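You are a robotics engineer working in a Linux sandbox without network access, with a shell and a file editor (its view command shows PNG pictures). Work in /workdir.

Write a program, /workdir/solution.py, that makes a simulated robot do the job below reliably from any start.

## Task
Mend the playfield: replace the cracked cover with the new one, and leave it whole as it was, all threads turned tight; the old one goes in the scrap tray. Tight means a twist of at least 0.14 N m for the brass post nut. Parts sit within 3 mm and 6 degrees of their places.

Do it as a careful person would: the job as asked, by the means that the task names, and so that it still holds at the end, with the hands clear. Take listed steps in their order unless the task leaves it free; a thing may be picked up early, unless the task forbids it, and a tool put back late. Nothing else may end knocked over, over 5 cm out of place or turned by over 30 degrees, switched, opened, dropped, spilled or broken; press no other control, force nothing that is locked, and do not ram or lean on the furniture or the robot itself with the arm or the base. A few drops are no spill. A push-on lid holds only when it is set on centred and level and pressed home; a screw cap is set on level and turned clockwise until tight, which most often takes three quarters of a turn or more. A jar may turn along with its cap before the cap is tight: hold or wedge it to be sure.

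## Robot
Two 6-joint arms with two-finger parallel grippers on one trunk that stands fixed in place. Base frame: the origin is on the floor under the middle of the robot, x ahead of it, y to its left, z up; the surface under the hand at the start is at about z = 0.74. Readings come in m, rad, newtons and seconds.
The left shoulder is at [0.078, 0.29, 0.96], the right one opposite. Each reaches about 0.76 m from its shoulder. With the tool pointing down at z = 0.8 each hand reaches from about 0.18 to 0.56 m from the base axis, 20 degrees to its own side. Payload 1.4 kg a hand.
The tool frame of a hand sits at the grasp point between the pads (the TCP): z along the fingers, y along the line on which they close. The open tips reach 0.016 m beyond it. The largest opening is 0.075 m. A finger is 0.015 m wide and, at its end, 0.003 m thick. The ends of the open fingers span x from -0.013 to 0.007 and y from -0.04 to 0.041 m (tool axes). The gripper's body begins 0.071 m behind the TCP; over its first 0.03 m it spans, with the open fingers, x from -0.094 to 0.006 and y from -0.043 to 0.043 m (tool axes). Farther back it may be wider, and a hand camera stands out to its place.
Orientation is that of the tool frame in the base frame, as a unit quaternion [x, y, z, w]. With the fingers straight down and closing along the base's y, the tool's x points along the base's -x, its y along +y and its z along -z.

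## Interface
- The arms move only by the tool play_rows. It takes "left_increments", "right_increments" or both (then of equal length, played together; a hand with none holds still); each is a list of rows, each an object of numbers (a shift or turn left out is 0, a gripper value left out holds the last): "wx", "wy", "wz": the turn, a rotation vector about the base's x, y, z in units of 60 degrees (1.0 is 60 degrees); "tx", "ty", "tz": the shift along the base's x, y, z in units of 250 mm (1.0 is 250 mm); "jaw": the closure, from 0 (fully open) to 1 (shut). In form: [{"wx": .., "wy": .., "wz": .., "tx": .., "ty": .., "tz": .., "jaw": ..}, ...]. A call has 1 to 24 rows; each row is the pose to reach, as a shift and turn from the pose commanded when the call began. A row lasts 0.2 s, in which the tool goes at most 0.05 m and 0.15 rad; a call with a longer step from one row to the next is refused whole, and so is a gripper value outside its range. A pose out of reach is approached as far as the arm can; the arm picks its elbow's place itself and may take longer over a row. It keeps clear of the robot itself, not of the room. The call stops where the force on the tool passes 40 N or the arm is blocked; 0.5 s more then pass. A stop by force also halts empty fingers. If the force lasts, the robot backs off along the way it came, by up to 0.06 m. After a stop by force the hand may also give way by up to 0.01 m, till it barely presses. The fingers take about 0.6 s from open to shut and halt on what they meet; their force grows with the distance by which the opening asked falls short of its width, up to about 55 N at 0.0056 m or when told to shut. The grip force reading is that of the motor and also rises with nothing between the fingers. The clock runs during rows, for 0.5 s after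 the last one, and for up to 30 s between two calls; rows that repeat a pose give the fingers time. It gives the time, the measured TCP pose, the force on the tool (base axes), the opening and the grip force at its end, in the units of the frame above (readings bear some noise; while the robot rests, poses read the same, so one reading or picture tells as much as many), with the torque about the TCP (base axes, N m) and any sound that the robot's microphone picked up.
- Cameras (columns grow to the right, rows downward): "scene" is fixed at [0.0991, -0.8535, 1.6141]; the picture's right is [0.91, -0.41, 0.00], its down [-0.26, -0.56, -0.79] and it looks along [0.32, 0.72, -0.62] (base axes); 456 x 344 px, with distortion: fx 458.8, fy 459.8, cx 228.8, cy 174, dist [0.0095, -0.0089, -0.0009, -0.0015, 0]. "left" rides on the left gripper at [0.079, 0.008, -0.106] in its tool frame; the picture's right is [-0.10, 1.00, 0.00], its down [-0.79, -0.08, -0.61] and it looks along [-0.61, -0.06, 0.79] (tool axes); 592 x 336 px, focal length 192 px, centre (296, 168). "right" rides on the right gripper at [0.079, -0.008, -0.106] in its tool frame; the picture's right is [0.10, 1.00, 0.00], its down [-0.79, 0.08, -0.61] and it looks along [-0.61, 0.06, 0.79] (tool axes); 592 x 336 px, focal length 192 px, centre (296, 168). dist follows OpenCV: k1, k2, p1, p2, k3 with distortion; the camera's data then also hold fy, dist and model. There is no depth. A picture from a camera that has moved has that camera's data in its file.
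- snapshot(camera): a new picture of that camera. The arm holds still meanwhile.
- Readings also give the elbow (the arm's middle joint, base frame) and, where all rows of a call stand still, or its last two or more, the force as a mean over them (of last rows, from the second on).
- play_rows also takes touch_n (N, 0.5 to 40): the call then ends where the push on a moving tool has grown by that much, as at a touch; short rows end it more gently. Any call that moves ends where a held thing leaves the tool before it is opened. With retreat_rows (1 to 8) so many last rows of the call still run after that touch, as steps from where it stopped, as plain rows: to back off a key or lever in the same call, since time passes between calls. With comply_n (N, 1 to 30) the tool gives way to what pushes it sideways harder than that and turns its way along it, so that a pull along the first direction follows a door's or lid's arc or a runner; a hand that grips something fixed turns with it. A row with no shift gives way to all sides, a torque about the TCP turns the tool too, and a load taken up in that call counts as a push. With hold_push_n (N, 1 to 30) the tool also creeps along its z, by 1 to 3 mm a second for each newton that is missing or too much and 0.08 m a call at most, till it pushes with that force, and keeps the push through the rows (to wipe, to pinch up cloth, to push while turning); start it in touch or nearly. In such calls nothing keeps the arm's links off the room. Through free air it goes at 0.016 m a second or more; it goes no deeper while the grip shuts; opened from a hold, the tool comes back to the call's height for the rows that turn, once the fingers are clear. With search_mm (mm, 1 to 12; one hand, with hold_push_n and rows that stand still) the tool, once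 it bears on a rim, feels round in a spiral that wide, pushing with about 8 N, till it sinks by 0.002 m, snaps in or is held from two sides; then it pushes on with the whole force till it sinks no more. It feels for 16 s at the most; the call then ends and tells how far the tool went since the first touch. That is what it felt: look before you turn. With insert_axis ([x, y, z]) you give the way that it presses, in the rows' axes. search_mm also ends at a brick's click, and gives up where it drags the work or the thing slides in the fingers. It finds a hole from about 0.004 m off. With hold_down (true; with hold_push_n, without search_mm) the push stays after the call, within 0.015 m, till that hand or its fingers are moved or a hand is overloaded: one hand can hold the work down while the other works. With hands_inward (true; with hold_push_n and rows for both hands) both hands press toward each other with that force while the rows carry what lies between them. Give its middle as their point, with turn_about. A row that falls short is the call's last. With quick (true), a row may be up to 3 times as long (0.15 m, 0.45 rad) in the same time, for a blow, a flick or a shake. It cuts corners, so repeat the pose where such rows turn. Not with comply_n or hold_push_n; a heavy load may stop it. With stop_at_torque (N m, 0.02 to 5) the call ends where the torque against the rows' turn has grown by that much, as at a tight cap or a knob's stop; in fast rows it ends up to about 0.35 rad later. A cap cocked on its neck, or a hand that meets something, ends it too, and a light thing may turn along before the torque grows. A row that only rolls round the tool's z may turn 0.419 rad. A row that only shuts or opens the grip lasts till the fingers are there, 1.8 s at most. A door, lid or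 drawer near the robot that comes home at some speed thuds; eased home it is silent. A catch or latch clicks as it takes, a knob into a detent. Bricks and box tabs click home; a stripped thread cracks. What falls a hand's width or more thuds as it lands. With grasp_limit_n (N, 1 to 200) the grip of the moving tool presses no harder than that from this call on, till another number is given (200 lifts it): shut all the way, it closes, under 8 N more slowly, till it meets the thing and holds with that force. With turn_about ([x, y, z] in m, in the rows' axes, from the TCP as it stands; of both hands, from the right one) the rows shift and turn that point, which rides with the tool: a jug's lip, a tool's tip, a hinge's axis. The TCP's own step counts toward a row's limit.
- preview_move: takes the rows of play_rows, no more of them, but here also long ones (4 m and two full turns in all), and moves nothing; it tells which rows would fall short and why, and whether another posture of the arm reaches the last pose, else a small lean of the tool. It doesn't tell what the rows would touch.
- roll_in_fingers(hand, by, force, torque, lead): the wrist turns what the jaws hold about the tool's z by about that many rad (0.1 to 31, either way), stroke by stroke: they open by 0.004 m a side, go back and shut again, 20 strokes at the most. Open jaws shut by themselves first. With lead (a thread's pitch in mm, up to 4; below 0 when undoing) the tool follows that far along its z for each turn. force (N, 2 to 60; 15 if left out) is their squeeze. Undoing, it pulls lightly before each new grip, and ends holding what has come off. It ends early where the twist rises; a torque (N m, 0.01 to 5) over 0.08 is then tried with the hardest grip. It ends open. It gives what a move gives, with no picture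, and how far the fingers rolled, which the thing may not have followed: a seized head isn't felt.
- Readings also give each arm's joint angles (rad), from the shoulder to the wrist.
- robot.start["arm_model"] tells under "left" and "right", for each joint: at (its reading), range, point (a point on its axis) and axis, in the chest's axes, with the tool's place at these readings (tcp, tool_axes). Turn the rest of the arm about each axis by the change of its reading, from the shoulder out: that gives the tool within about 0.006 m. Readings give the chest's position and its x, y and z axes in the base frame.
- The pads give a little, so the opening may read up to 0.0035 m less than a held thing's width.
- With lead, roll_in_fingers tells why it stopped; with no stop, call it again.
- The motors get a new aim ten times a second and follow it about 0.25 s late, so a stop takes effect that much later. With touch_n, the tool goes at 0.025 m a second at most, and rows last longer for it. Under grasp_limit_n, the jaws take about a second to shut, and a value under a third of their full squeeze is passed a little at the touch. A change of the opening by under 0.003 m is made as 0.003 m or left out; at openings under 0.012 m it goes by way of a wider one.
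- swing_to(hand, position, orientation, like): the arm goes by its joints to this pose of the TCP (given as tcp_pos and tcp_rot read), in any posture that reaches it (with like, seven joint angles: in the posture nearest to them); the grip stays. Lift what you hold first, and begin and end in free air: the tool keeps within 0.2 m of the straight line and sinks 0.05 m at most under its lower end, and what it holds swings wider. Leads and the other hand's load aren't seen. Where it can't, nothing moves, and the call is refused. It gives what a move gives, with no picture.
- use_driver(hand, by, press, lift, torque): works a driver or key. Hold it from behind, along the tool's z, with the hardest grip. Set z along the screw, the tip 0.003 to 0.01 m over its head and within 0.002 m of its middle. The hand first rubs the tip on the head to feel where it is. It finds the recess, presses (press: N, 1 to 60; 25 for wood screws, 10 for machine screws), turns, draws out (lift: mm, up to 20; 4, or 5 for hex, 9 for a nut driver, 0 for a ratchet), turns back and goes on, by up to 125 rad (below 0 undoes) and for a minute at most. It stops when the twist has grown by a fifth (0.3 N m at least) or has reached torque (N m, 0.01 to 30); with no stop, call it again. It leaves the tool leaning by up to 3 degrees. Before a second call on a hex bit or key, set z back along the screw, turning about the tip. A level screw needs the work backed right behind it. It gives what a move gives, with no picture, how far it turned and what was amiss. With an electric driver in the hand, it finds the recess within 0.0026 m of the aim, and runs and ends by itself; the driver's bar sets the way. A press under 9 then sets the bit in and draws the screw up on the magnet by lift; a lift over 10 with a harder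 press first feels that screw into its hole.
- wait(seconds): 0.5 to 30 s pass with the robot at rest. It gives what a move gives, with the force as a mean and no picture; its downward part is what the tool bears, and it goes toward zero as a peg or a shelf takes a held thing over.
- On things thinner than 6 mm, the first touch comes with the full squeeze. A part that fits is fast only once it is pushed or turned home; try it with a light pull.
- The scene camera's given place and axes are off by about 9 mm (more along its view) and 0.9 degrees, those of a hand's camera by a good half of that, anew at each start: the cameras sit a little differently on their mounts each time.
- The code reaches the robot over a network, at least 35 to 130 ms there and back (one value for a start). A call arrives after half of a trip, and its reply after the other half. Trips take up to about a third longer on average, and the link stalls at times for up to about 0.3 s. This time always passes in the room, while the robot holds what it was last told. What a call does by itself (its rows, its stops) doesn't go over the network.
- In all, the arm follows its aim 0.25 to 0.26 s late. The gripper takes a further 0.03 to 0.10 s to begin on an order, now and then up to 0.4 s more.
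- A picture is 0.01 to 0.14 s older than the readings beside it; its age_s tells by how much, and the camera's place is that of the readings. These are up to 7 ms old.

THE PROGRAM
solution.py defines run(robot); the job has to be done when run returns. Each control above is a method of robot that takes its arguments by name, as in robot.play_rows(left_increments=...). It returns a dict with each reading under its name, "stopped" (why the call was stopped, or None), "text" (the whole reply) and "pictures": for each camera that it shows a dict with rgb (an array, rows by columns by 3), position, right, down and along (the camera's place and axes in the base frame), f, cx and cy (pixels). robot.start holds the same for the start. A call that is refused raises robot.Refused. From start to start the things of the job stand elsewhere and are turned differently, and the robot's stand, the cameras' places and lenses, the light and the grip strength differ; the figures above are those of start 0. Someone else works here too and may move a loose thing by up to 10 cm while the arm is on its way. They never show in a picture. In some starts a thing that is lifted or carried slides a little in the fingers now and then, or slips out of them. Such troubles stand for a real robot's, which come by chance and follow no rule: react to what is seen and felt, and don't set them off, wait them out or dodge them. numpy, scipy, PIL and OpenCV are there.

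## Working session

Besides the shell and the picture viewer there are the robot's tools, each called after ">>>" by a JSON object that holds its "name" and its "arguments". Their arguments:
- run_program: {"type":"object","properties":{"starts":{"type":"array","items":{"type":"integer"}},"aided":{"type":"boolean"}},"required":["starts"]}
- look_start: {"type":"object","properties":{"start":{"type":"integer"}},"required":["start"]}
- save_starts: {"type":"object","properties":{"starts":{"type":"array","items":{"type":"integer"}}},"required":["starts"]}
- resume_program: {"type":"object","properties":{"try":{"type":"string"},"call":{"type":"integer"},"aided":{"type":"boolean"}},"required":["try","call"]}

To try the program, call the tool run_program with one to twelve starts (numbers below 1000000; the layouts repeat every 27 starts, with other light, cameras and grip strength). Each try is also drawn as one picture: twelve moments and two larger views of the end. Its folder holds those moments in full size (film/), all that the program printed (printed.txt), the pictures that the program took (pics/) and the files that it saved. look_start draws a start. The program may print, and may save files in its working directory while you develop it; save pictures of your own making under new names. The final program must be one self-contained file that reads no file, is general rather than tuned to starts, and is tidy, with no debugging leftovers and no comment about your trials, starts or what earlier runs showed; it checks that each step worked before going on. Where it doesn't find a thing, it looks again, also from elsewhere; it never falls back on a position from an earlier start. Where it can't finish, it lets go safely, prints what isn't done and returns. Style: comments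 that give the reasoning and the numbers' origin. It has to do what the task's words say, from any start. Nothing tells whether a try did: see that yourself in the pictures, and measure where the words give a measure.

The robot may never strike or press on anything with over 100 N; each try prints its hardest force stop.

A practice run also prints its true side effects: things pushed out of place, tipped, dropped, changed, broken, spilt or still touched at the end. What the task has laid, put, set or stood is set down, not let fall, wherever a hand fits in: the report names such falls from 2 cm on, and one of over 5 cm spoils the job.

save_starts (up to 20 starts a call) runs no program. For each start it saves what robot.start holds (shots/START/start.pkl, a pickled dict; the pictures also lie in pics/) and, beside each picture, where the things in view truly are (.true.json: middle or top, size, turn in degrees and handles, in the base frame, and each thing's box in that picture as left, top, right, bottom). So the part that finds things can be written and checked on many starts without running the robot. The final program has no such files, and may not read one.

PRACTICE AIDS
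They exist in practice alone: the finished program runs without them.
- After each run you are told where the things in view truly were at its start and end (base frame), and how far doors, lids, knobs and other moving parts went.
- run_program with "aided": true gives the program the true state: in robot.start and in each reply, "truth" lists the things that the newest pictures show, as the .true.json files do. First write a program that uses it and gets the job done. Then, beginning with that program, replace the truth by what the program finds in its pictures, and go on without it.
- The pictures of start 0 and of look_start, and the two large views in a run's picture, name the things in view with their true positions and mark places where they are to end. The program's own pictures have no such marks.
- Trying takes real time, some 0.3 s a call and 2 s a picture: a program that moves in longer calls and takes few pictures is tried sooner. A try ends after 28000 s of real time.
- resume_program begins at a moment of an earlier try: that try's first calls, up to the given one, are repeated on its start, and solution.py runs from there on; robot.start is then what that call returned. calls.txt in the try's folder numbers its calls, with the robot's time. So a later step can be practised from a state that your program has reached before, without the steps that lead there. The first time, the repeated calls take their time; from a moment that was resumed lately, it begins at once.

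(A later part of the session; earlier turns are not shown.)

```bash
cd /workdir; python3 -c "
import json,pickle,numpy as np
for s in range(20):
    t=json.load(open(f'shots/{s}/pics/000_scene.true.json'))['things']
    d=pickle.load(open(f'shots/{s}/start.pkl','rb'))
    print(s,d['left_tcp_pos'],d['right_tcp_pos'],d['pictures']['scene']['position'],d['pictures']['scene']['rgb'].shape, d['pictures']['left']['f'],d['pictures']['left']['rgb'].shape)
    for x in t:
        if 'centre' in x: print('    ',x['name'],x['centre'],x['yaw'],x['size'])
"
```

```text
0 [0.302, 0.1418, 0.983] [0.2653, -0.0694, 0.9833] [ 0.0991 -0.8535  1.6141] (344, 456, 3) 192.2 (336, 592, 3)
     new cover [0.388, 0.198, 0.755] -79.0 [0.059, 0.131, 0.003]
     brass post nut [0.543, 0.084, 0.803] -78.0 [0.02, 0.02, 0.014]
     brass post nut [0.445, 0.027, 0.803] -78.0 [0.02, 0.02, 0.014]
     cracked cover [0.494, 0.056, 0.794] -78.0 [0.059, 0.131, 0.003]
     cover rest [0.38, 0.202, 0.747] -79.0 [0.08, 0.072, 0.014]
     scrap tray [0.535, -0.176, 0.752] -78.0 [0.11, 0.17, 0.025]
1 [0.3202, 0.233, 0.9831] [0.2659, -0.0674, 1.0158] [ 0.3075 -0.5503  1.4347] (344, 456, 3) 192.2 (336, 592, 3)
     new cover [0.487, 0.285, 0.755] -48.0 [0.059, 0.131, 0.003]
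     brass post nut [0.508, 0.119, 0.803] -78.0 [0.02, 0.02, 0.014]
     brass post nut [0.409, 0.062, 0.803] -78.0 [0.02, 0.02, 0.014]
     cracked cover [0.459, 0.091, 0.794] -78.0 [0.059, 0.131, 0.003]
     cover rest [0.478, 0.284, 0.747] -48.0 [0.08, 0.072, 0.014]
     scrap tray [0.5, -0.14, 0.752] -78.0 [0.11, 0.17, 0.025]
     playfield leaflet [0.698, 0.104, 0.873] -78.0 [0.42, 0.193, 0.265]
2 [0.3134, 0.2407, 1.0178] [0.3169, -0.1088, 0.9834] [ 0.0747 -0.88    1.5421] (344, 456, 3) 192.2 (336, 592, 3)
     new cover [0.312, 0.222, 0.755] -69.0 [0.059, 0.131, 0.003]
     brass post nut [0.508, 0.119, 0.803] -78.0 [0.02, 0.02, 0.014]
     brass post nut [0.409, 0.062, 0.803] -78.0 [0.02, 0.02, 0.014]
     cracked cover [0.459, 0.091, 0.794] -78.0 [0.059, 0.131, 0.003]
     cover rest [0.304, 0.225, 0.747] -69.0 [0.08, 0.072, 0.014]
     scrap tray [0.5, -0.14, 0.752] -78.0 [0.11, 0.17, 0.025]
     long shooter spring [0.538, -0.398, 0.784] -78.0 [0.014, 0.014, 0.067]
     playfield leaflet [0.698, 0.104, 0.873] -78.0 [0.42, 0.193, 0.265]
3 [0.3379, 0.3669, 0.9835] [0.2716, -0.0394, 0.9832] [ 0.1681 -0.707   1.6168] (344, 456, 3) 192.2 (336, 592, 3)
     new cover [0.491, 0.381, 0.755] -66.0 [0.059, 0.131, 0.003]
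     brass post nut [0.543, 0.226, 0.803] -78.0 [0.02, 0.02, 0.014]
     brass post nut [0.445, 0.169, 0.803] -78.0 [0.02, 0.02, 0.014]
     cracked cover [0.494, 0.197, 0.794] -78.0 [0.059, 0.131, 0.003]
     cover rest [0.482, 0.384, 0.747] -66.0 [0.08, 0.072, 0.014]
     scrap tray [0.535, -0.034, 0.752] -78.0 [0.11, 0.17, 0.025]
     long shooter spring [0.573, -0.292, 0.784] -78.0 [0.014, 0.014, 0.067]
     playfield leaflet [0.734, 0.211, 0.873] -78.0 [0.42, 0.193, 0.265]
4 [0.2868, 0.1697, 1.0061] [0.2682, -0.049, 0.9836] [ 0.3291 -0.565   1.4423] (344, 456, 3) 192.2 (336, 592, 3)
     new cover [0.385, 0.274, 0.755] -88.0 [0.059, 0.131, 0.003]
     brass post nut [0.508, 0.119, 0.803] -78.0 [0.02, 0.02, 0.014]
     brass post nut [0.409, 0.062, 0.803] -78.0 [0.02, 0.02, 0.014]
     cracked cover [0.459, 0.091, 0.794] -78.0 [0.059, 0.131, 0.003]
     cover rest [0.378, 0.279, 0.747] -88.0 [0.08, 0.072, 0.014]
     scrap tray [0.5, -0.14, 0.752] -78.0 [0.11, 0.17, 0.025]
     playfield leaflet [0.698, 0.104, 0.873] -78.0 [0.42, 0.193, 0.265]
5 [0.294, 0.1593, 0.983] [0.27, -0.0406, 0.9837] [ 0.3309 -0.6317  1.3428] (344, 456, 3) 192.2 (336, 592, 3)
     new cover [0.394, 0.25, 0.755] -65.0 [0.059, 0.131, 0.003]
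     brass post nut [0.508, 0.119, 0.803] -78.0 [0.02, 0.02, 0.014]
     brass post nut [0.409, 0.062, 0.803] -78.0 [0.02, 0.02, 0.014]
     cracked cover [0.459, 0.091, 0.794] -78.0 [0.059, 0.131, 0.003]
     cover rest [0.385, 0.252, 0.747] -65.0 [0.08, 0.072, 0.014]
     scrap tray [0.5, -0.14, 0.752] -78.0 [0.11, 0.17, 0.025]
     playfield leaflet [0.698, 0.104, 0.873] -78.0 [0.42, 0.193, 0.265]
6 [0.3095, 0.1248, 0.9835] [0.3141, -0.1167, 0.9833] [ 0.1427 -0.9465  1.5687] (344, 456, 3) 192.2 (336, 592, 3)
     new cover [0.381, 0.187, 0.755] -101.0 [0.059, 0.131, 0.003]
     brass post nut [0.508, 0.049, 0.803] -78.0 [0.02, 0.02, 0.014]
     brass post nut [0.409, -0.008, 0.803] -78.0 [0.02, 0.02, 0.014]
     cracked cover [0.459, 0.02, 0.794] -78.0 [0.059, 0.131, 0.003]
     cover rest [0.375, 0.195, 0.747] -101.0 [0.08, 0.072, 0.014]
     scrap tray [0.5, -0.211, 0.752] -78.0 [0.11, 0.17, 0.025]
     playfield leaflet [0.698, 0.034, 0.873] -78.0 [0.42, 0.193, 0.265]
7 [0.3508, 0.2877, 0.9834] [0.2714, -0.0271, 0.9834] [0.1304 0.0455 1.6854] (344, 456, 3) 192.2 (336, 592, 3)
     new cover [0.328, 0.283, 0.755] -71.0 [0.059, 0.131, 0.003]
     brass post nut [0.508, 0.19, 0.803] -78.0 [0.02, 0.02, 0.014]
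     brass post nut [0.409, 0.133, 0.803] -78.0 [0.02, 0.02, 0.014]
     cracked cover [0.459, 0.162, 0.794] -78.0 [0.059, 0.131, 0.003]
     cover rest [0.32, 0.287, 0.747] -71.0 [0.08, 0.072, 0.014]
     scrap tray [0.5, -0.07, 0.752] -78.0 [0.11, 0.17, 0.025]
     playfield leaflet [0.698, 0.175, 0.873] -78.0 [0.42, 0.193, 0.265]
     long shooter spring [0.538, -0.327, 0.784] -78.0 [0.014, 0.014, 0.067]
8 [0.3154, 0.2412, 0.983] [0.2709, -0.044, 0.9833] [ 0.2958 -0.4065  1.5331] (344, 456, 3) 192.2 (336, 592, 3)
     new cover [0.318, 0.298, 0.755] -89.0 [0.059, 0.131, 0.003]
     brass post nut [0.508, 0.19, 0.803] -78.0 [0.02, 0.02, 0.014]
     brass post nut [0.409, 0.133, 0.803] -78.0 [0.02, 0.02, 0.014]
     cracked cover [0.459, 0.162, 0.794] -78.0 [0.059, 0.131, 0.003]
     cover rest [0.311, 0.304, 0.747] -89.0 [0.08, 0.072, 0.014]
     scrap tray [0.5, -0.07, 0.752] -78.0 [0.11, 0.17, 0.025]
     playfield leaflet [0.698, 0.175, 0.873] -78.0 [0.42, 0.193, 0.265]
     long shooter spring [0.538, -0.327, 0.784] -78.0 [0.014, 0.014, 0.067]
9 [0.2907, 0.1668, 1.005] [0.3058, -0.1379, 0.9835] [ 0.129  -0.8624  1.6274] (344, 456, 3) 192.2 (336, 592, 3)
     new cover [0.335, 0.184, 0.755] -85.0 [0.059, 0.131, 0.003]
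     brass post nut [0.543, 0.084, 0.803] -78.0 [0.02, 0.02, 0.014]
     brass post nut [0.445, 0.027, 0.803] -78.0 [0.02, 0.02, 0.014]
     cracked cover [0.494, 0.056, 0.794] -78.0 [0.059, 0.131, 0.003]
     cover rest [0.328, 0.189, 0.747] -85.0 [0.08, 0.072, 0.014]
     scrap tray [0.535, -0.176, 0.752] -78.0 [0.11, 0.17, 0.025]
     long shooter spring [0.573, -0.434, 0.784] -78.0 [0.014, 0.014, 0.067]
10 [0.3243, 0.2277, 0.9831] [0.2708, -0.0401, 0.9836] [ 0.2398 -0.3552  1.513 ] (344, 456, 3) 192.2 (336, 592, 3)
     new cover [0.518, 0.351, 0.755] -56.0 [0.059, 0.131, 0.003]
     brass post nut [0.579, 0.19, 0.803] -78.0 [0.02, 0.02, 0.014]
     brass post nut [0.48, 0.133, 0.803] -78.0 [0.02, 0.02, 0.014]
     cracked cover [0.529, 0.162, 0.794] -78.0 [0.059, 0.131, 0.003]
     cover rest [0.509, 0.353, 0.747] -56.0 [0.08, 0.072, 0.014]
     scrap tray [0.571, -0.07, 0.752] -78.0 [0.11, 0.17, 0.025]
11 [0.3023, 0.1418, 0.9833] [0.2564, -0.0965, 1.0158] [ 0.1516 -0.5661  1.4781] (344, 456, 3) 192.2 (336, 592, 3)
     new cover [0.294, 0.141, 0.755] -39.0 [0.059, 0.131, 0.003]
     brass post nut [0.508, 0.049, 0.803] -78.0 [0.02, 0.02, 0.014]
     brass post nut [0.409, -0.008, 0.803] -78.0 [0.02, 0.02, 0.014]
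     cracked cover [0.459, 0.02, 0.794] -78.0 [0.059, 0.131, 0.003]
     cover rest [0.285, 0.14, 0.747] -39.0 [0.08, 0.072, 0.014]
     scrap tray [0.5, -0.211, 0.752] -78.0 [0.11, 0.17, 0.025]
     playfield leaflet [0.698, 0.034, 0.873] -78.0 [0.42, 0.193, 0.265]
12 [0.3378, 0.2031, 0.9835] [0.2622, -0.0778, 0.9833] [ 0.0256 -0.7953  1.6111] (344, 456, 3) 192.2 (336, 592, 3)
     new cover [0.421, 0.263, 0.755] -75.0 [0.059, 0.131, 0.003]
     brass post nut [0.508, 0.119, 0.803] -78.0 [0.02, 0.02, 0.014]
     brass post nut [0.409, 0.062, 0.803] -78.0 [0.02, 0.02, 0.014]
     cracked cover [0.459, 0.091, 0.794] -78.0 [0.059, 0.131, 0.003]
     cover rest [0.412, 0.267, 0.747] -75.0 [0.08, 0.072, 0.014]
     scrap tray [0.5, -0.14, 0.752] -78.0 [0.11, 0.17, 0.025]
     playfield leaflet [0.698, 0.104, 0.873] -78.0 [0.42, 0.193, 0.265]
13 [0.262, 0.0787, 0.9837] [0.2881, -0.1682, 1.009] [ 0.3289 -0.743   1.3032] (344, 456, 3) 192.2 (336, 592, 3)
     new cover [0.489, 0.161, 0.755] -62.0 [0.059, 0.131, 0.003]
     brass post nut [0.543, 0.013, 0.803] -78.0 [0.02, 0.02, 0.014]
     brass post nut [0.445, -0.044, 0.803] -78.0 [0.02, 0.02, 0.014]
     cracked cover [0.494, -0.015, 0.794] -78.0 [0.059, 0.131, 0.003]
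     cover rest [0.48, 0.163, 0.747] -62.0 [0.08, 0.072, 0.014]
     scrap tray [0.535, -0.247, 0.752] -78.0 [0.11, 0.17, 0.025]
14 [0.3109, 0.1211, 0.9836] [0.2978, -0.151, 0.9833] [ 0.1547 -0.8699  1.658 ] (344, 456, 3) 192.2 (336, 592, 3)
     new cover [0.427, 0.181, 0.755] -70.0 [0.059, 0.131, 0.003]
     brass post nut [0.508, 0.049, 0.803] -78.0 [0.02, 0.02, 0.014]
     brass post nut [0.409, -0.008, 0.803] -78.0 [0.02, 0.02, 0.014]
     cracked cover [0.459, 0.02, 0.794] -78.0 [0.059, 0.131, 0.003]
     cover rest [0.418, 0.184, 0.747] -70.0 [0.08, 0.072, 0.014]
     scrap tray [0.5, -0.211, 0.752] -78.0 [0.11, 0.17, 0.025]
     playfield leaflet [0.698, 0.034, 0.873] -78.0 [0.42, 0.193, 0.265]
     long shooter spring [0.538, -0.469, 0.784] -78.0 [0.014, 0.014, 0.067]
15 [0.2484, 0.115, 1.0222] [0.2636, -0.0755, 0.9832] [ 0.0863 -0.5856  1.3502] (344, 456, 3) 192.2 (336, 592, 3)
     new cover [0.329, 0.163, 0.755] -45.0 [0.059, 0.131, 0.003]
     brass post nut [0.543, 0.084, 0.803] -78.0 [0.02, 0.02, 0.014]
     brass post nut [0.445, 0.027, 0.803] -78.0 [0.02, 0.02, 0.014]
     cracked cover [0.494, 0.056, 0.794] -78.0 [0.059, 0.131, 0.003]
     cover rest [0.319, 0.162, 0.747] -45.0 [0.08, 0.072, 0.014]
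     scrap tray [0.535, -0.176, 0.752] -78.0 [0.11, 0.17, 0.025]
16 [0.3175, 0.1025, 0.9836] [0.2924, -0.1604, 0.9832] [ 0.2646 -0.6634  1.4182] (344, 456, 3) 192.2 (336, 592, 3)
     new cover [0.474, 0.173, 0.755] -115.0 [0.059, 0.131, 0.003]
     brass post nut [0.543, 0.013, 0.803] -78.0 [0.02, 0.02, 0.014]
     brass post nut [0.445, -0.044, 0.803] -78.0 [0.02, 0.02, 0.014]
     cracked cover [0.494, -0.015, 0.794] -78.0 [0.059, 0.131, 0.003]
     cover rest [0.47, 0.181, 0.747] -115.0 [0.08, 0.072, 0.014]
     scrap tray [0.535, -0.247, 0.752] -78.0 [0.11, 0.17, 0.025]
17 [0.3233, 0.2292, 0.983] [0.2631, -0.076, 0.9834] [ 0.0517 -0.7161  1.6941] (344, 456, 3) 192.2 (336, 592, 3)
     new cover [0.455, 0.278, 0.755] -95.0 [0.059, 0.131, 0.003]
     brass post nut [0.508, 0.119, 0.803] -78.0 [0.02, 0.02, 0.014]
     brass post nut [0.409, 0.062, 0.803] -78.0 [0.02, 0.02, 0.014]
     cracked cover [0.459, 0.091, 0.794] -78.0 [0.059, 0.131, 0.003]
     cover rest [0.448, 0.285, 0.747] -95.0 [0.08, 0.072, 0.014]
     scrap tray [0.5, -0.14, 0.752] -78.0 [0.11, 0.17, 0.025]
     playfield leaflet [0.698, 0.104, 0.873] -78.0 [0.42, 0.193, 0.265]
18 [0.2803, 0.1808, 1.0141] [0.2681, -0.0514, 0.9836] [ 0.3632 -0.6468  1.3253] (344, 456, 3) 192.2 (336, 592, 3)
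     new cover [0.342, 0.225, 0.755] -56.0 [0.059, 0.131, 0.003]
     brass post nut [0.508, 0.119, 0.803] -78.0 [0.02, 0.02, 0.014]
     brass post nut [0.409, 0.062, 0.803] -78.0 [0.02, 0.02, 0.014]
     cracked cover [0.459, 0.091, 0.794] -78.0 [0.059, 0.131, 0.003]
     cover rest [0.333, 0.226, 0.747] -56.0 [0.08, 0.072, 0.014]
     scrap tray [0.5, -0.14, 0.752] -78.0 [0.11, 0.17, 0.025]
19 [0.319, 0.2353, 0.9832] [0.275, -0.0012, 0.9832] [ 0.3484 -0.5574  1.3599] (344, 456, 3) 192.2 (336, 592, 3)
     new cover [0.33, 0.307, 0.755] -117.0 [0.059, 0.131, 0.003]
     brass post nut [0.508, 0.19, 0.803] -78.0 [0.02, 0.02, 0.014]
     brass post nut [0.409, 0.133, 0.803] -78.0 [0.02, 0.02, 0.014]
     cracked cover [0.459, 0.162, 0.794] -78.0 [0.059, 0.131, 0.003]
     cover rest [0.326, 0.316, 0.747] -117.0 [0.08, 0.072, 0.014]
     scrap tray [0.5, -0.07, 0.752] -78.0 [0.11, 0.17, 0.025]
     playfield leaflet [0.698, 0.175, 0.873] -78.0 [0.42, 0.193, 0.265]
```

```bash
cd /workdir; python3 -c "
import cv2,numpy as np
for k in range(2):
  rows=[]
  for r in range(3):
    row=[]
    for c in range(4):
        s=k*12+r*4+c
        im=cv2.imread(f'shots/{s}/pics/000_scene.png') if s<20 else None
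        if im is None: im=np.zeros((344,456,3),np.uint8)
        im=cv2.resize(im,(456,344)); cv2.putText(im,str(s),(5,20),0,0.7,(0,255,255),2)
        row.append(im)
    rows.append(np.hstack(row))
  cv2.imwrite(f'v/scenes{k}.png',np.vstack(rows))
"
```

```text
(no output)
```

View /workdir/v/scenes0.png

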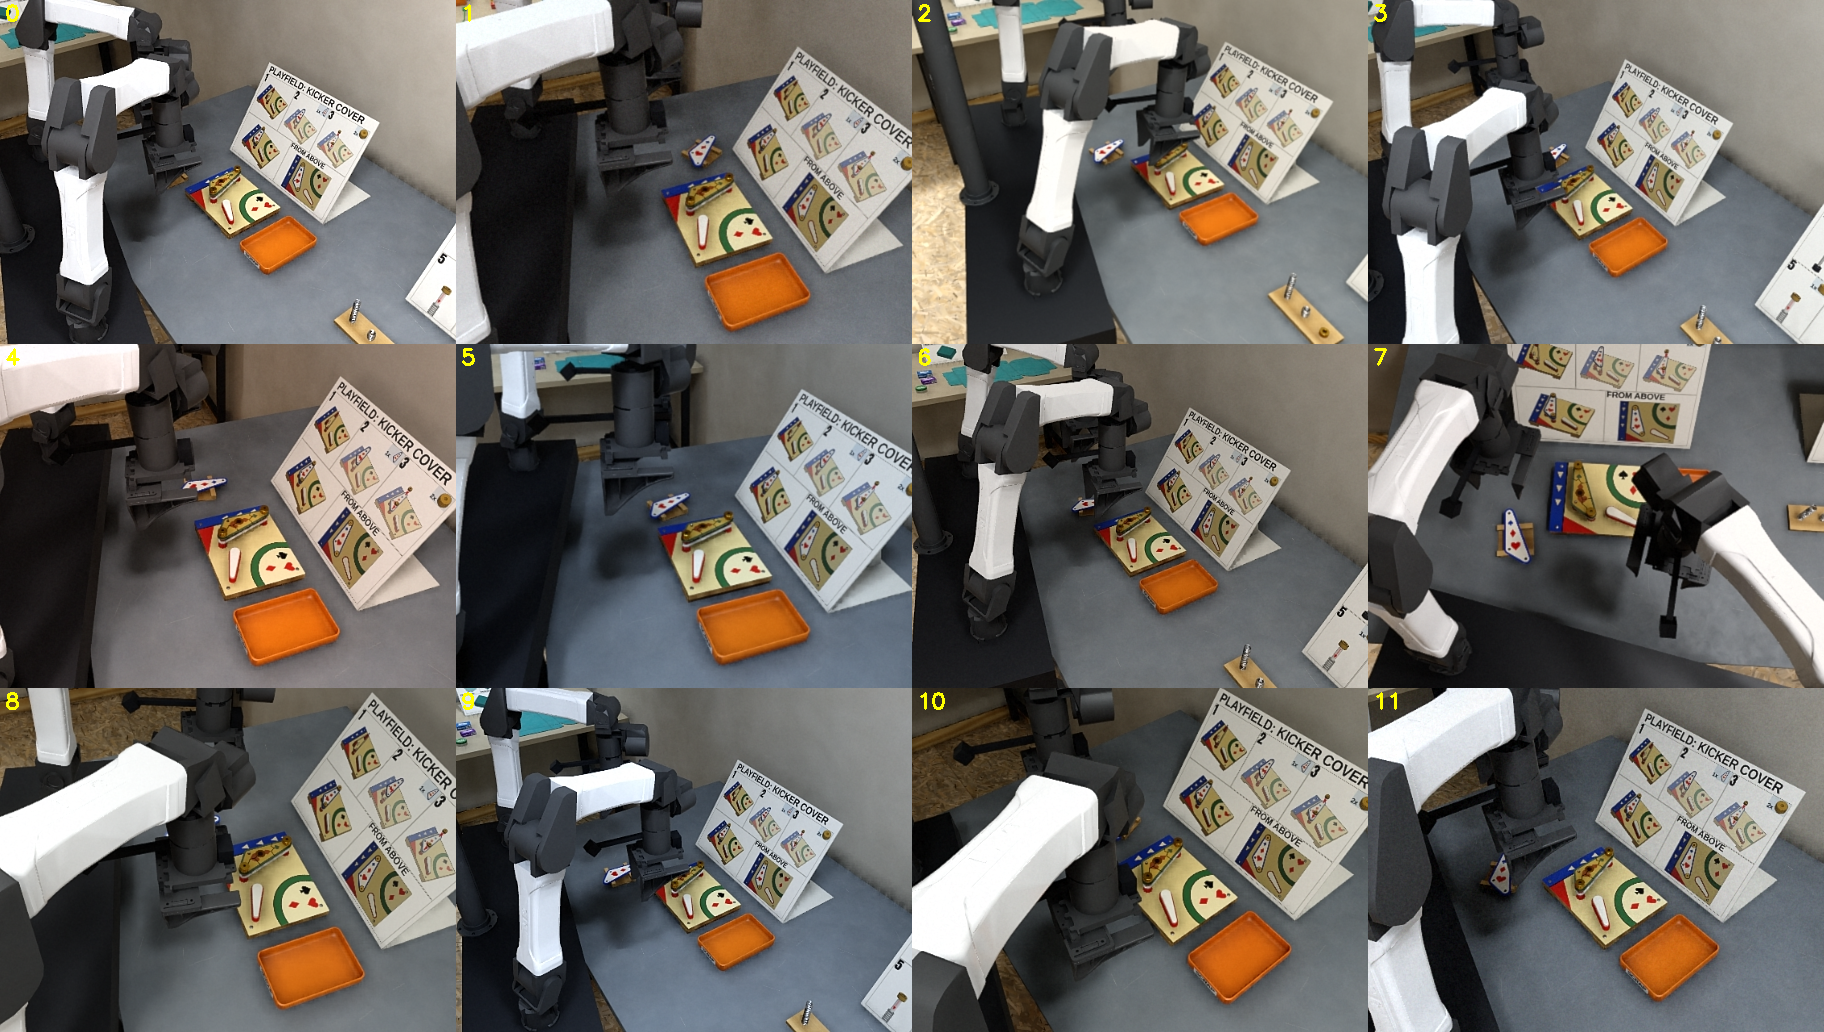

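```bash
cd /workdir; python3 -c "
import json,pickle,numpy as np
for s in range(40):
    t=json.load(open(f'shots/{s}/pics/000_scene.true.json'))['things']
    t+=json.load(open(f'shots/{s}/pics/000_left.true.json'))['things']
    D={x['name']:x for x in t}
    d=pickle.load(open(f'shots/{s}/start.pkl','rb'))
    print(s,'old',D['cracked cover']['centre'][:2],D['cracked cover']['yaw'],'new',D['new cover']['centre'][:2],D['new cover']['yaw'],'tray',D['scrap tray']['centre'][:2],'cam',np.round(d['pictures']['scene']['position'],2), round(d['pictures']['scene']['f']))
"
python3 -c "
import cv2,numpy as np
a=cv2.imread('shots/5/pics/000_scene.png')[40:290,260:456]
b=cv2.imread('shots/7/pics/000_scene.png')[0:250,120:360]
c=cv2.imread('shots/10/pics/000_scene.png')[0:250,200:456]
cv2.imwrite('v/board.png',cv2.resize(np.hstack([a,b,c]),None,fx=2.8,fy=2.8,interpolation=cv2.INTER_CUBIC))
"
```

```text
0 old [0.494, 0.056] -78.0 new [0.388, 0.198] -79.0 tray [0.535, -0.176] cam [ 0.1  -0.85  1.61] 459
1 old [0.459, 0.091] -78.0 new [0.487, 0.285] -48.0 tray [0.5, -0.14] cam [ 0.31 -0.55  1.43] 419
2 old [0.459, 0.091] -78.0 new [0.312, 0.222] -69.0 tray [0.5, -0.14] cam [ 0.07 -0.88  1.54] 459
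3 old [0.494, 0.197] -78.0 new [0.491, 0.381] -66.0 tray [0.535, -0.034] cam [ 0.17 -0.71  1.62] 459
4 old [0.459, 0.091] -78.0 new [0.385, 0.274] -88.0 tray [0.5, -0.14] cam [ 0.33 -0.56  1.44] 436
5 old [0.459, 0.091] -78.0 new [0.394, 0.25] -65.0 tray [0.5, -0.14] cam [ 0.33 -0.63  1.34] 432
6 old [0.459, 0.02] -78.0 new [0.381, 0.187] -101.0 tray [0.5, -0.211] cam [ 0.14 -0.95  1.57] 459
7 old [0.459, 0.162] -78.0 new [0.328, 0.283] -71.0 tray [0.5, -0.07] cam [0.13 0.05 1.69] 433
8 old [0.459, 0.162] -78.0 new [0.318, 0.298] -89.0 tray [0.5, -0.07] cam [ 0.3  -0.41  1.53] 451
9 old [0.494, 0.056] -78.0 new [0.335, 0.184] -85.0 tray [0.535, -0.176] cam [ 0.13 -0.86  1.63] 459
10 old [0.529, 0.162] -78.0 new [0.518, 0.351] -56.0 tray [0.571, -0.07] cam [ 0.24 -0.36  1.51] 432
11 old [0.459, 0.02] -78.0 new [0.294, 0.141] -39.0 tray [0.5, -0.211] cam [ 0.15 -0.57  1.48] 440
12 old [0.459, 0.091] -78.0 new [0.421, 0.263] -75.0 tray [0.5, -0.14] cam [ 0.03 -0.8   1.61] 459
13 old [0.494, -0.015] -78.0 new [0.489, 0.161] -62.0 tray [0.535, -0.247] cam [ 0.33 -0.74  1.3 ] 425
14 old [0.459, 0.02] -78.0 new [0.427, 0.181] -70.0 tray [0.5, -0.211] cam [ 0.15 -0.87  1.66] 459
15 old [0.494, 0.056] -78.0 new [0.329, 0.163] -45.0 tray [0.535, -0.176] cam [ 0.09 -0.59  1.35] 443
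16 old [0.494, -0.015] -78.0 new [0.474, 0.173] -115.0 tray [0.535, -0.247] cam [ 0.26 -0.66  1.42] 427
17 old [0.459, 0.091] -78.0 new [0.455, 0.278] -95.0 tray [0.5, -0.14] cam [ 0.05 -0.72  1.69] 459
18 old [0.459, 0.091] -78.0 new [0.342, 0.225] -56.0 tray [0.5, -0.14] cam [ 0.36 -0.65  1.33] 436
19 old [0.459, 0.162] -78.0 new [0.33, 0.307] -117.0 tray [0.5, -0.07] cam [ 0.35 -0.56  1.36] 434
20 old [0.494, 0.056] -78.0 new [0.382, 0.22] -50.0 tray [0.535, -0.176] cam [ 0.35 -0.62  1.43] 436
21 old [0.459, 0.091] -78.0 new [0.365, 0.236] -74.0 tray [0.5, -0.14] cam [ 0.17 -0.93  1.5 ] 459
22 old [0.459, 0.02] -78.0 new [0.337, 0.174] -90.0 tray [0.5, -0.211] cam [ 0.2  -0.67  1.37] 433
23 old [0.494, 0.056] -78.0 new [0.485, 0.233] -80.0 tray [0.535, -0.176] cam [ 0.24 -0.75  1.75] 459
24 old [0.423, 0.197] -78.0 new [0.249, 0.313] -70.0 tray [0.465, -0.034] cam [-0.39  0.8   1.57] 459
25 old [0.459, 0.162] -78.0 new [0.377, 0.345] -91.0 tray [0.5, -0.07] cam [0.08 0.73 1.36] 449
26 old [0.459, 0.091] -78.0 new [0.387, 0.243] -70.0 tray [0.5, -0.14] cam [ 0.01 -0.88  1.49] 459
27 old [0.494, 0.056] -78.0 new [0.388, 0.198] -79.0 tray [0.535, -0.176] cam [ 0.32 -0.48  1.56] 450
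28 old [0.459, 0.091] -78.0 new [0.487, 0.285] -48.0 tray [0.5, -0.14] cam [ 0.37 -0.64  1.31] 430
29 old [0.459, 0.091] -78.0 new [0.312, 0.222] -69.0 tray [0.5, -0.14] cam [ 0.04 -0.85  1.56] 459
30 old [0.494, 0.197] -78.0 new [0.491, 0.381] -66.0 tray [0.535, -0.034] cam [ 0.08 -0.65  1.64] 459
31 old [0.459, 0.091] -78.0 new [0.385, 0.274] -88.0 tray [0.5, -0.14] cam [ 0.07 -0.64  1.8 ] 459
32 old [0.459, 0.091] -78.0 new [0.394, 0.25] -65.0 tray [0.5, -0.14] cam [ 0.14 -0.58  1.35] 432
33 old [0.459, 0.02] -78.0 new [0.381, 0.187] -101.0 tray [0.5, -0.211] cam [ 0.2  -0.51  1.54] 443
34 old [0.459, 0.162] -78.0 new [0.328, 0.283] -71.0 tray [0.5, -0.07] cam [-0.33  0.73  1.59] 459
35 old [0.459, 0.162] -78.0 new [0.318, 0.298] -89.0 tray [0.5, -0.07] cam [ 0.09 -0.82  1.54] 459
36 old [0.494, 0.056] -78.0 new [0.335, 0.184] -85.0 tray [0.535, -0.176] cam [ 0.09 -0.79  1.7 ] 459
37 old [0.529, 0.162] -78.0 new [0.518, 0.351] -56.0 tray [0.571, -0.07] cam [ 0.31 -0.72  1.68] 459
38 old [0.459, 0.02] -78.0 new [0.294, 0.141] -39.0 tray [0.5, -0.211] cam [ 0.28 -0.67  1.39] 433
39 old [0.459, 0.091] -78.0 new [0.421, 0.263] -75.0 tray [0.5, -0.14] cam [ 0.38 -0.63  1.35] 434
```

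View /workdir/v/board.png

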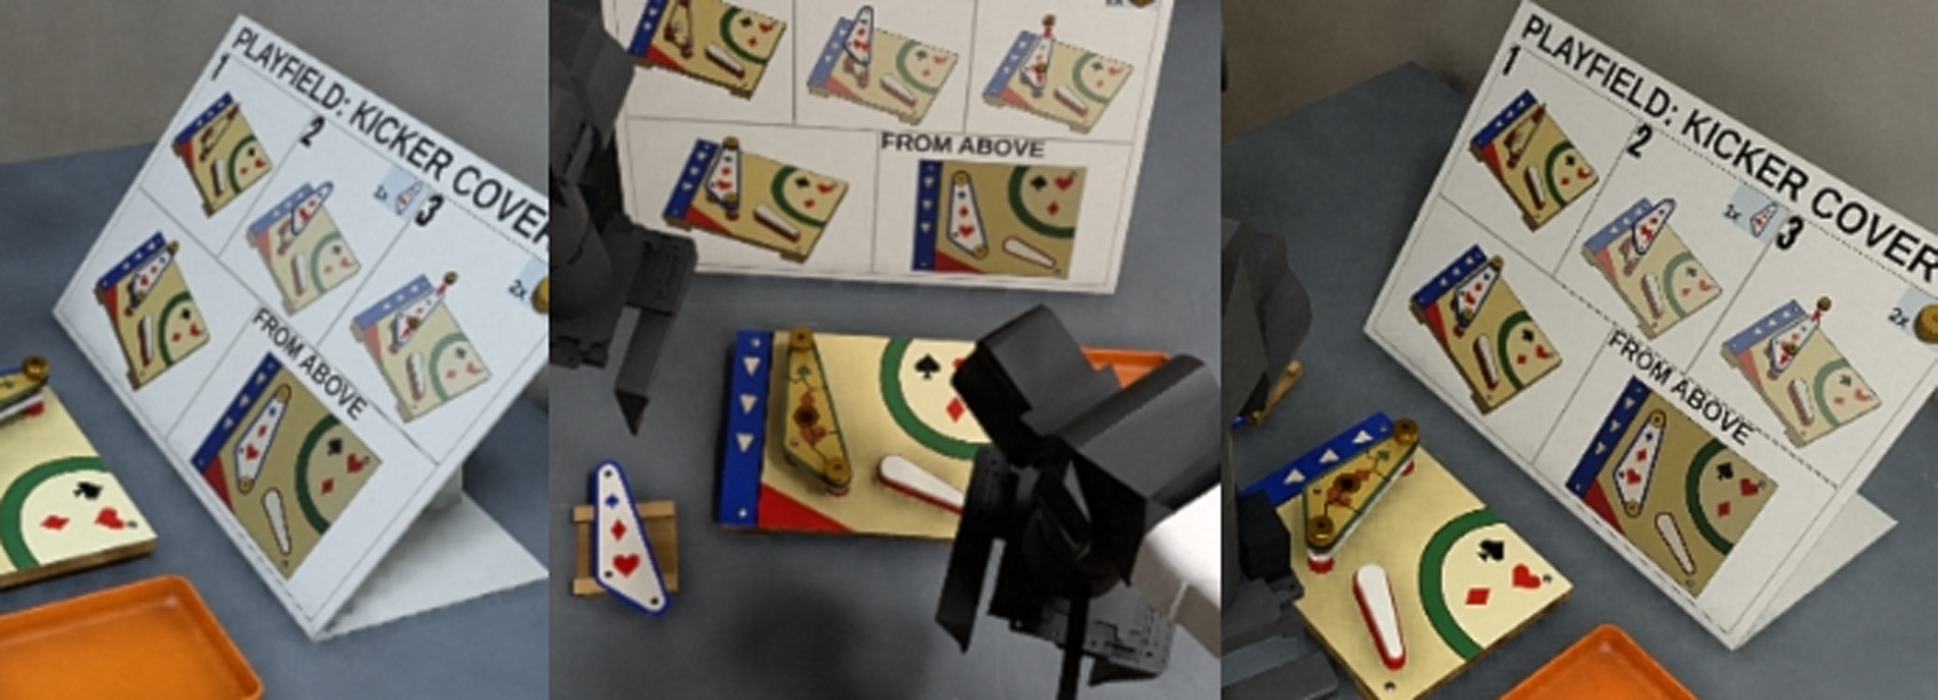

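```bash
mkdir -p /workdir/dev; cd /workdir; cat > dev/base.py <<'EOF'
import numpy as np, cv2, pickle, time
from scipy.spatial.transform import Rotation as Rot
np.set_printoptions(precision=4, suppress=True, linewidth=150)
DOWN = np.diag([-1.0, 1.0, -1.0])
def Rz(a): return Rot.from_rotvec([0,0,a]).as_matrix()
def Ry(a): return Rot.from_rotvec([0,a,0]).as_matrix()
def Rx(a): return Rot.from_rotvec([a,0,0]).as_matrix()
def rv(R): return Rot.from_matrix(R).as_rotvec()
def ori(yaw, lean=0.0):
    """yaw: heading of the direction camera->fingers; lean: fingers point forward by that angle"""
    return Rz(np.radians(yaw)) @ Ry(-np.radians(lean)) @ DOWN
LOG=[]
class Arm:
    def __init__(s, robot, side):
        s.robot=robot; s.side=side; s.r=robot.start
        s.cp=s.p.copy(); s.cR=s.R.copy(); s.jaw=0
    @property
    def p(s): return np.array(s.r[s.side+'_tcp_pos'])
    @property
    def R(s): return Rot.from_quat(s.r[s.side+'_tcp_rot']).as_matrix()
    @property
    def q(s): return np.array(s.r[s.side+'_joint angles'])
    @property
    def F(s): return np.array(s.r[s.side+'_wrist_force'])
    @property
    def M(s): return np.array(s.r[s.side+'_torque'])
    @property
    def w(s): return s.r[s.side+'_width']
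    def rows(s, dp, dw, step=0.03, astep=0.12, jaw=None, hold=0, n=None):
        dp=np.array(dp,float); dw=np.array(dw,float)
        if n is None: n=int(max(1,np.ceil(np.linalg.norm(dp)/step),np.ceil(np.linalg.norm(dw)/astep)))
        out=[]
        for k in list(range(1,n+1))+[n]*hold:
            t=dp*k/n/0.25; w=dw*k/n/(np.pi/3)
            row=dict(tx=t[0],ty=t[1],tz=t[2],wx=w[0],wy=w[1],wz=w[2])
            if jaw is not None: row['jaw']=jaw
            out.append({a:float(b) for a,b in row.items()})
        return out
    def play(s, rows, **kw):
        s.r=s.robot.play_rows(**{s.side+'_increments':rows},**kw)
        return s.r
    def shift(s, dp, dw=(0,0,0), step=0.03, astep=0.12, jaw=None, hold=0, n=None, **kw):
        s.play(s.rows(dp,dw,step,astep,jaw,hold,n), **kw)
        s.cp=s.cp+np.array(dp); s.cR=Rot.from_rotvec(dw).as_matrix()@s.cR
        if s.r['stopped']: print('STOP',s.r['stopped'])
    def goto(s,p,R,**kw):
        s.shift(np.array(p)-s.cp, rv(R@s.cR.T), **kw)
    def rep(s,tag=''):
        print(tag,'t %.1f'%s.r['time'],'p',s.p,'err mm',np.round((s.p-s.cp)*1e3,1),'deg',np.round(np.degrees(rv(s.R@s.cR.T)),1),'F',s.F,'M',s.M,'w',s.w,'q',np.round(s.q,3))
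    def snap(s,tag='',cam=None):
        cam=cam or s.side
        r=s.robot.snapshot(camera=cam)
        LOG.append(dict(tag=tag,cam=cam,r=r,cp=s.cp.copy(),cR=s.cR.copy()))
        return r['pictures'][cam]
def dump():
    pickle.dump(LOG,open('log.pkl','wb'))
EOF
cat > dev/e1.py <<'EOF'
def run(robot):
    L=Arm(robot,'left'); Rr=Arm(robot,'right')
    t0=time.time()
    Rr.goto([0.22,-0.3,1.0],DOWN); print(Rr.r['text'], Rr.r['pictures'].keys(), time.time()-t0)
    for k,(p,yaw,lean) in enumerate([
        ([0.42,0.06,0.92],0,-15),([0.44,0.06,0.88],0,0),([0.46,0.0,0.88],0,0),([0.45,0.03,0.85],0,0),([0.48,0.06,0.85],0,10),
        ([0.53,0.08,0.85],0,20),([0.49,0.0,0.87],-50,0),([0.49,0.0,0.87],-90,0),([0.49,0.08,0.87],45,0),([0.49,0.08,0.87],80,0),
        ([0.44,0.2,0.88],10,-10),([0.42,0.2,0.81],10,-15),([0.40,0.2,0.79],10,0),([0.39,0.19,0.8],-70,0)]):
        L.goto(p,ori(yaw,lean),hold=2); L.rep(k); 
        if k==0: print(L.r['text'])
        L.snap(k); print(time.time()-t0)
    L.snap('scene','scene')
    dump()
EOF
cat dev/base.py dev/e1.py > solution.py
```

```text
(no output)
```

>>> {"name": "run_program", "arguments": {"starts": [0], "aided": true}}

```text
start 0: the program ran to its end; ended at 35 s after 30 calls; force stops 0; side effects: none; picture: runs/004_start0/film.png
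truly, at the start (base frame, m): new cover middle [0.388, 0.198, 0.755], turned -79.0 degrees; brass post nut middle [0.543, 0.084, 0.803], turned -78.0 degrees; brass post nut middle [0.445, 0.027, 0.803], turned -78.0 degrees; cracked cover middle [0.494, 0.056, 0.794], turned -78.0 degrees; scrap top [0.535, -0.176, 0.744], turned -78.0 degrees; cover rest middle [0.38, 0.202, 0.747], turned -79.0 degrees; scrap tray middle [0.535, -0.176, 0.752], turned -78.0 degrees
truly, at the end (base frame, m): new cover middle [0.388, 0.198, 0.755], turned -79.0 degrees; brass post nut middle [0.543, 0.084, 0.803], turned -78.0 degrees; brass post nut middle [0.445, 0.027, 0.803], turned -78.0 degrees; cracked cover middle [0.494, 0.056, 0.794], turned -78.0 degrees; scrap top [0.535, -0.176, 0.744], turned -78.0 degrees; cover rest middle [0.38, 0.202, 0.747], turned -79.0 degrees; playfield leaflet middle [0.734, 0.069, 0.873], turned -78.0 degrees; scrap tray middle [0.535, -0.176, 0.752], turned -78.0 degrees; long shooter spring middle [0.573, -0.434, 0.784], turned -78.0 degrees
6  23.2] deg [ 0.  -5.4 -0.3] F [ 4.1 -2.5  0.6] M [ 0.    0.06 -0.03] w 0.075 q [0.522 0.56  0.    1.4   1.1   1.618 0.515]
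6.372295379638672
2 t 7.1 p [0.413  0.031  0.9053] err mm [-47.   31.   25.3] deg [-0.5 -6.  -0.5] F [-4.9  4.7 -1.1] M [-0.04 -0.03  0.01] w 0.075 q [0.616 0.78  0.    1.026 1.246 1.625 0.606]
8.425271034240723
3 t 8.6 p [0.4025 0.0613 0.8714] err mm [-47.5  31.3  21.4] deg [-0.1 -5.7  0.2] F [ 5.4 -4.4  0.8] M [0.04 0.07 0.03] w 0.075 q [0.572 0.681 0.    1.33  1.045 1.623 0.572]
10.203566074371338
4 t 10.1 p [0.4323 0.0921 0.8734] err mm [-47.7  32.1  23.4] deg [-0.4 -5.4  0.3] F [ 5.2 -3.1 -1. ] M [-0.03  0.07  0.05] w 0.075 q [0.51  0.574 0.    1.496 0.833 1.696 0.499]
12.383902072906494
5 t 11.7 p [0.4821 0.1124 0.8744] err mm [-47.9  32.4  24.4] deg [-0.1 -5.8  0.1] F [ 1.5 -1.  -0.5] M [0.   0.02 0.  ] w 0.075 q [0.449 0.562 0.    1.539 0.628 1.759 0.41 ]
14.516953229904175
6 t 14.4 p [0.4419 0.0339 0.8924] err mm [-48.1  33.9  22.4] deg [-4.5 -3.7  0.3] F [ 7.6 -4.6  0.7] M [0.06 0.03 0.05] w 0.075 q [ 0.621  0.937  0.     0.796  1.309  1.545 -0.244]
17.88061809539795
7 t 16.7 p [0.443  0.0338 0.8918] err mm [-47.   33.8  21.8] deg [-5.7  0.2  0.4] F [ 7.  -4.9  0.3] M [0.03 0.01 0.03] w 0.075 q [ 0.653  0.899  0.     0.867  1.316  1.491 -0.909]
21.55033802986145
8 t 21.8 p [0.4427 0.112  0.8918] err mm [-47.3  32.   21.8] deg [ 3.8 -4.1 -0.3] F [ 5.3 -2.9  1. ] M [ 0.    0.03 -0.02] w 0.075 q [0.396 0.663 0.    1.276 1.161 1.66  1.176]
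26.551756143569946
9 t 24.2 p [0.4442 0.1121 0.8928] err mm [-45.8  32.1  22.8] deg [ 5.7 -1.5 -0.6] F [ 5.3 -1.6  1. ] M [ 0.03 -0.04 -0.02] w 0.075 q [0.394 0.614 0.    1.353 1.189 1.674 1.782]
29.171889305114746
10 t 27.5 p [0.3941 0.233  0.9027] err mm [-45.9  33.   22.7] deg [ 1.  -6.1  0.1] F [ 4.3 -0.8  0. ] M [ 0.03 -0.03  0.02] w 0.075 q [0.145 0.515 0.    1.497 1.192 1.548 0.321]
33.126404762268066
11 t 29.2 p [0.3726 0.2326 0.8358] err mm [-47.4  32.6  25.8] deg [ 1.1 -5.8  0.4] F [-0.2 -0.5  2.1] M [ 0.04  0.01 -0.01] w 0.075 q [0.143 0.604 0.    1.663 1.025 1.52  0.319]
35.12776494026184
12 t 30.9 p [0.3524 0.2312 0.8134] err mm [-47.6  31.2  23.4] deg [ 0.7 -5.7 -0.5] F [ 3.3 -0.6 -1.8] M [-0.02  0.02 -0.04] w 0.075 q [0.197 0.367 0.    2.077 0.6   1.604 0.363]
37.10202145576477
13 t 34.5 p [0.3449 0.2221 0.8234] err mm [-45.1  32.1  23.4] deg [-5.3 -2.   0.2] F [ 3.2 -0.4 -0.4] M [ 0.02 -0.03  0.05] w 0.075 q [ 0.339  0.309  0.     2.112  0.658  1.494 -0.878]
41.69865298271179
```

```bash
cd /workdir; ls runs/004_start0 runs/004_start0/pics | head -60; head -60 runs/004_start0/printed.txt; cat runs/004_start0/calls.txt | head
```

```text
runs/004_start0:
calls.txt
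film
film.png
log.pkl
pics
printed.txt
solution.py

runs/004_start0/pics:
000_left.json
000_left.png
000_right.json
000_right.png
000_scene.json
000_scene.png
003_left.json
003_left.png
006_left.json
006_left.png
008_left.json
008_left.png
010_left.json
010_left.png
012_left.json
012_left.png
015_left.json
015_left.png
017_left.json
017_left.png
020_left.json
020_left.png
023_left.json
023_left.png
025_left.json
025_left.png
028_left.json
028_left.png
030_left.json
030_left.png
032_left.json
032_left.png
035_left.json
035_left.png
036_scene.json
036_scene.png
time: 2.2
left_tcp_pos: [0.302, 0.1418, 0.983]
left_tcp_rot: [0.003, 1.0, -0.003, 0.0]
left_wrist_force: [0.1, 0.6, 1.3]
left_torque: [-0.01, 0.01, 0.03]
left_width: 0.075
left_grip_force: 0.1
left_joint angles: [0.503, 0.208, 0.0, 1.583, 1.349, 1.566, 0.499]
left_elbow: [0.1251, 0.2641, 1.218]
right_tcp_pos: [0.2225, -0.3015, 1.0]
right_tcp_rot: [0.003, 1.0, -0.002, 0.001]
right_wrist_force: [-0.2, 1.3, -0.3]
right_torque: [-0.06, -0.04, -0.04]
right_width: 0.075
right_grip_force: 0.1
right_joint angles: [-0.005, -0.25, 0.0, 1.963, 1.426, 1.574, -0.002]
right_elbow: [0.0151, -0.3001, 1.216]
right joints allow a turn about the tool's z of: [2.269, -2.269]
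chest position: [0.0, 0.0001, 0.9599]
chest axes: [[1.0, 0.0, 0.0], [0.0, 1.0, 0.0], [0.0, 0.0, 1.0]] dict_keys([]) 2.2110135555267334
0 t 3.6 p [0.3744 0.0923 0.9446] err mm [-45.6  32.3  24.6] deg [-0.1 -6.3  0.2] F [-7.7  3.1 -2.6] M [-0.02 -0.09  0.01] w 0.075 q [0.496 0.717 0.    1.028 1.529 1.497 0.494]
time: 3.6
left_tcp_pos: [0.3744, 0.0923, 0.9446]
left_tcp_rot: [-0.002, 0.997, -0.001, -0.076]
left_wrist_force: [-7.7, 3.1, -2.6]
left_torque: [-0.02, -0.09, 0.01]
left_width: 0.075
left_grip_force: 0.1
left_joint angles: [0.496, 0.717, 0.0, 1.028, 1.529, 1.497, 0.494]
left_elbow: [0.23, 0.2081, 1.1588]
left hand out of reach, approached as far as the arm can: row 4 (row 4: joint 4 at its end (1 is at the shoulder); short by 0.009 m and 0.017 rad)
right_tcp_pos: [0.2225, -0.3015, 1.0]
right_tcp_rot: [0.003, 1.0, -0.002, 0.001]
right_wrist_force: [1.4, -0.4, 0.4]
right_torque: [-0.07, -0.01, -0.05]
right_width: 0.075
right_grip_force: 0.1
right_joint angles: [-0.007, -0.25, 0.0, 1.963, 1.426, 1.574, -0.002]
right_elbow: [0.0151, -0.3001, 1.216]
left joints allow a turn about the tool's z of: [0.175, -1.571]
chest position: [0.0, 0.0001, 0.9599]
chest axes: [[1.0, 0.0, 0.0], [0.0, 1.0, 0.0], [0.0, 0.0, 1.0]]
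4.066260576248169
1 t 5.3 p [0.3924 0.0926 0.9032] err mm [-47.6  32.6  23.2] deg [ 0.  -5.4 -0.3] F [ 4.1 -2.5  0.6] M [ 0.    0.06 -0.03] w 0.075 q [0.522 0.56  0.    1.4   1.1   1.618 0.515]
6.372295379638672
2 t 7.1 p [0.413  0.031  0.9053] err mm [-47.   31.   25.3] deg [-0.5 -6.  -0.5] F [-4.9  4.7 -1.1] M [-0.04 -0.03  0.01] w 0.075 q [0.616 0.78  0.    1.026 1.246 1.625 0.606]
8.425271034240723
3 t 8.6 p [0.4025 0.0613 0.8714] err mm [-47.5  31.3  21.4] deg [-0.1 -5.7  0.2] F [ 5.4 -4.4  0.8] M [0.04 0.07 0.03] w 0.075 q [0.572 0.681 0.    1.33  1.045 1.623 0.572]
10.203566074371338
4 t 10.1 p [0.4323 0.0921 0.8734] err mm [-47.7  32.1  23.4] deg [-0.4 -5.4  0.3] F [ 5.2 -3.1 -1. ] M [-0.03  0.07  0.05] w 0.075 q [0.51  0.574 0.    1.496 0.833 1.696 0.499]
12.383902072906494
5 t 11.7 p [0.4821 0.1124 0.8744] err mm [-47.9  32.4  24.4] deg [-0.1 -5.8  0.1] F [ 1.5 -1.  -0.5] M [0.   0.02 0.  ] w 0.075 q [0.449 0.562 0.    1.539 0.628 1.759 0.41 ]
14.516953229904175
6 t 14.4 p [0.4419 0.0339 0.8924] err mm [-48.1  33.9  22.4] deg [-4.5 -3.7  0.3] F [ 7.6 -4.6  0.7] M [0.06 0.03 0.05] w 0.075 q [ 0.621  0.937  0.     0.796  1.309  1.545 -0.244]
17.88061809539795
7 t 16.7 p [0.443  0.0338 0.8918] err mm [-47.   33.8  21.8] deg [-5.7  0.2  0.4] F [ 7.  -4.9  0.3] M [0.03 0.01 0.03] w 0.075 q [ 0.653  0.899  0.     0.867  1.316  1.491 -0.909]
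21.55033802986145
8 t 21.8 p [0.4427 0.112  0.8918] err mm [-47.3  32.   21.8] deg [ 3.8 -4.1 -0.3] F [ 5.3 -2.9  1. ] M [ 0.    0.03 -0.02] w 0.075 q [0.396 0.663 0.    1.276 1.161 1.66  1.176]
26.551756143569946
9 t 24.2 p [0.4442 0.1121 0.8928] err mm [-45.8  32.1  22.8] deg [ 5.7 -1.5 -0.6] F [ 5.3 -1.6  1. ] M [ 0.03 -0.04 -0.02] w 0.075 q [0.394 0.614 0.    1.353 1.189 1.674 1.782]
1 2.2 s play_rows
2 3.6 s play_rows
3 3.7 s snapshot
4 5.3 s play_rows
5 5.4 s snapshot
6 7.1 s play_rows
7 7.2 s snapshot
8 8.6 s play_rows
9 8.7 s snapshot
10 10.1 s play_rows
```

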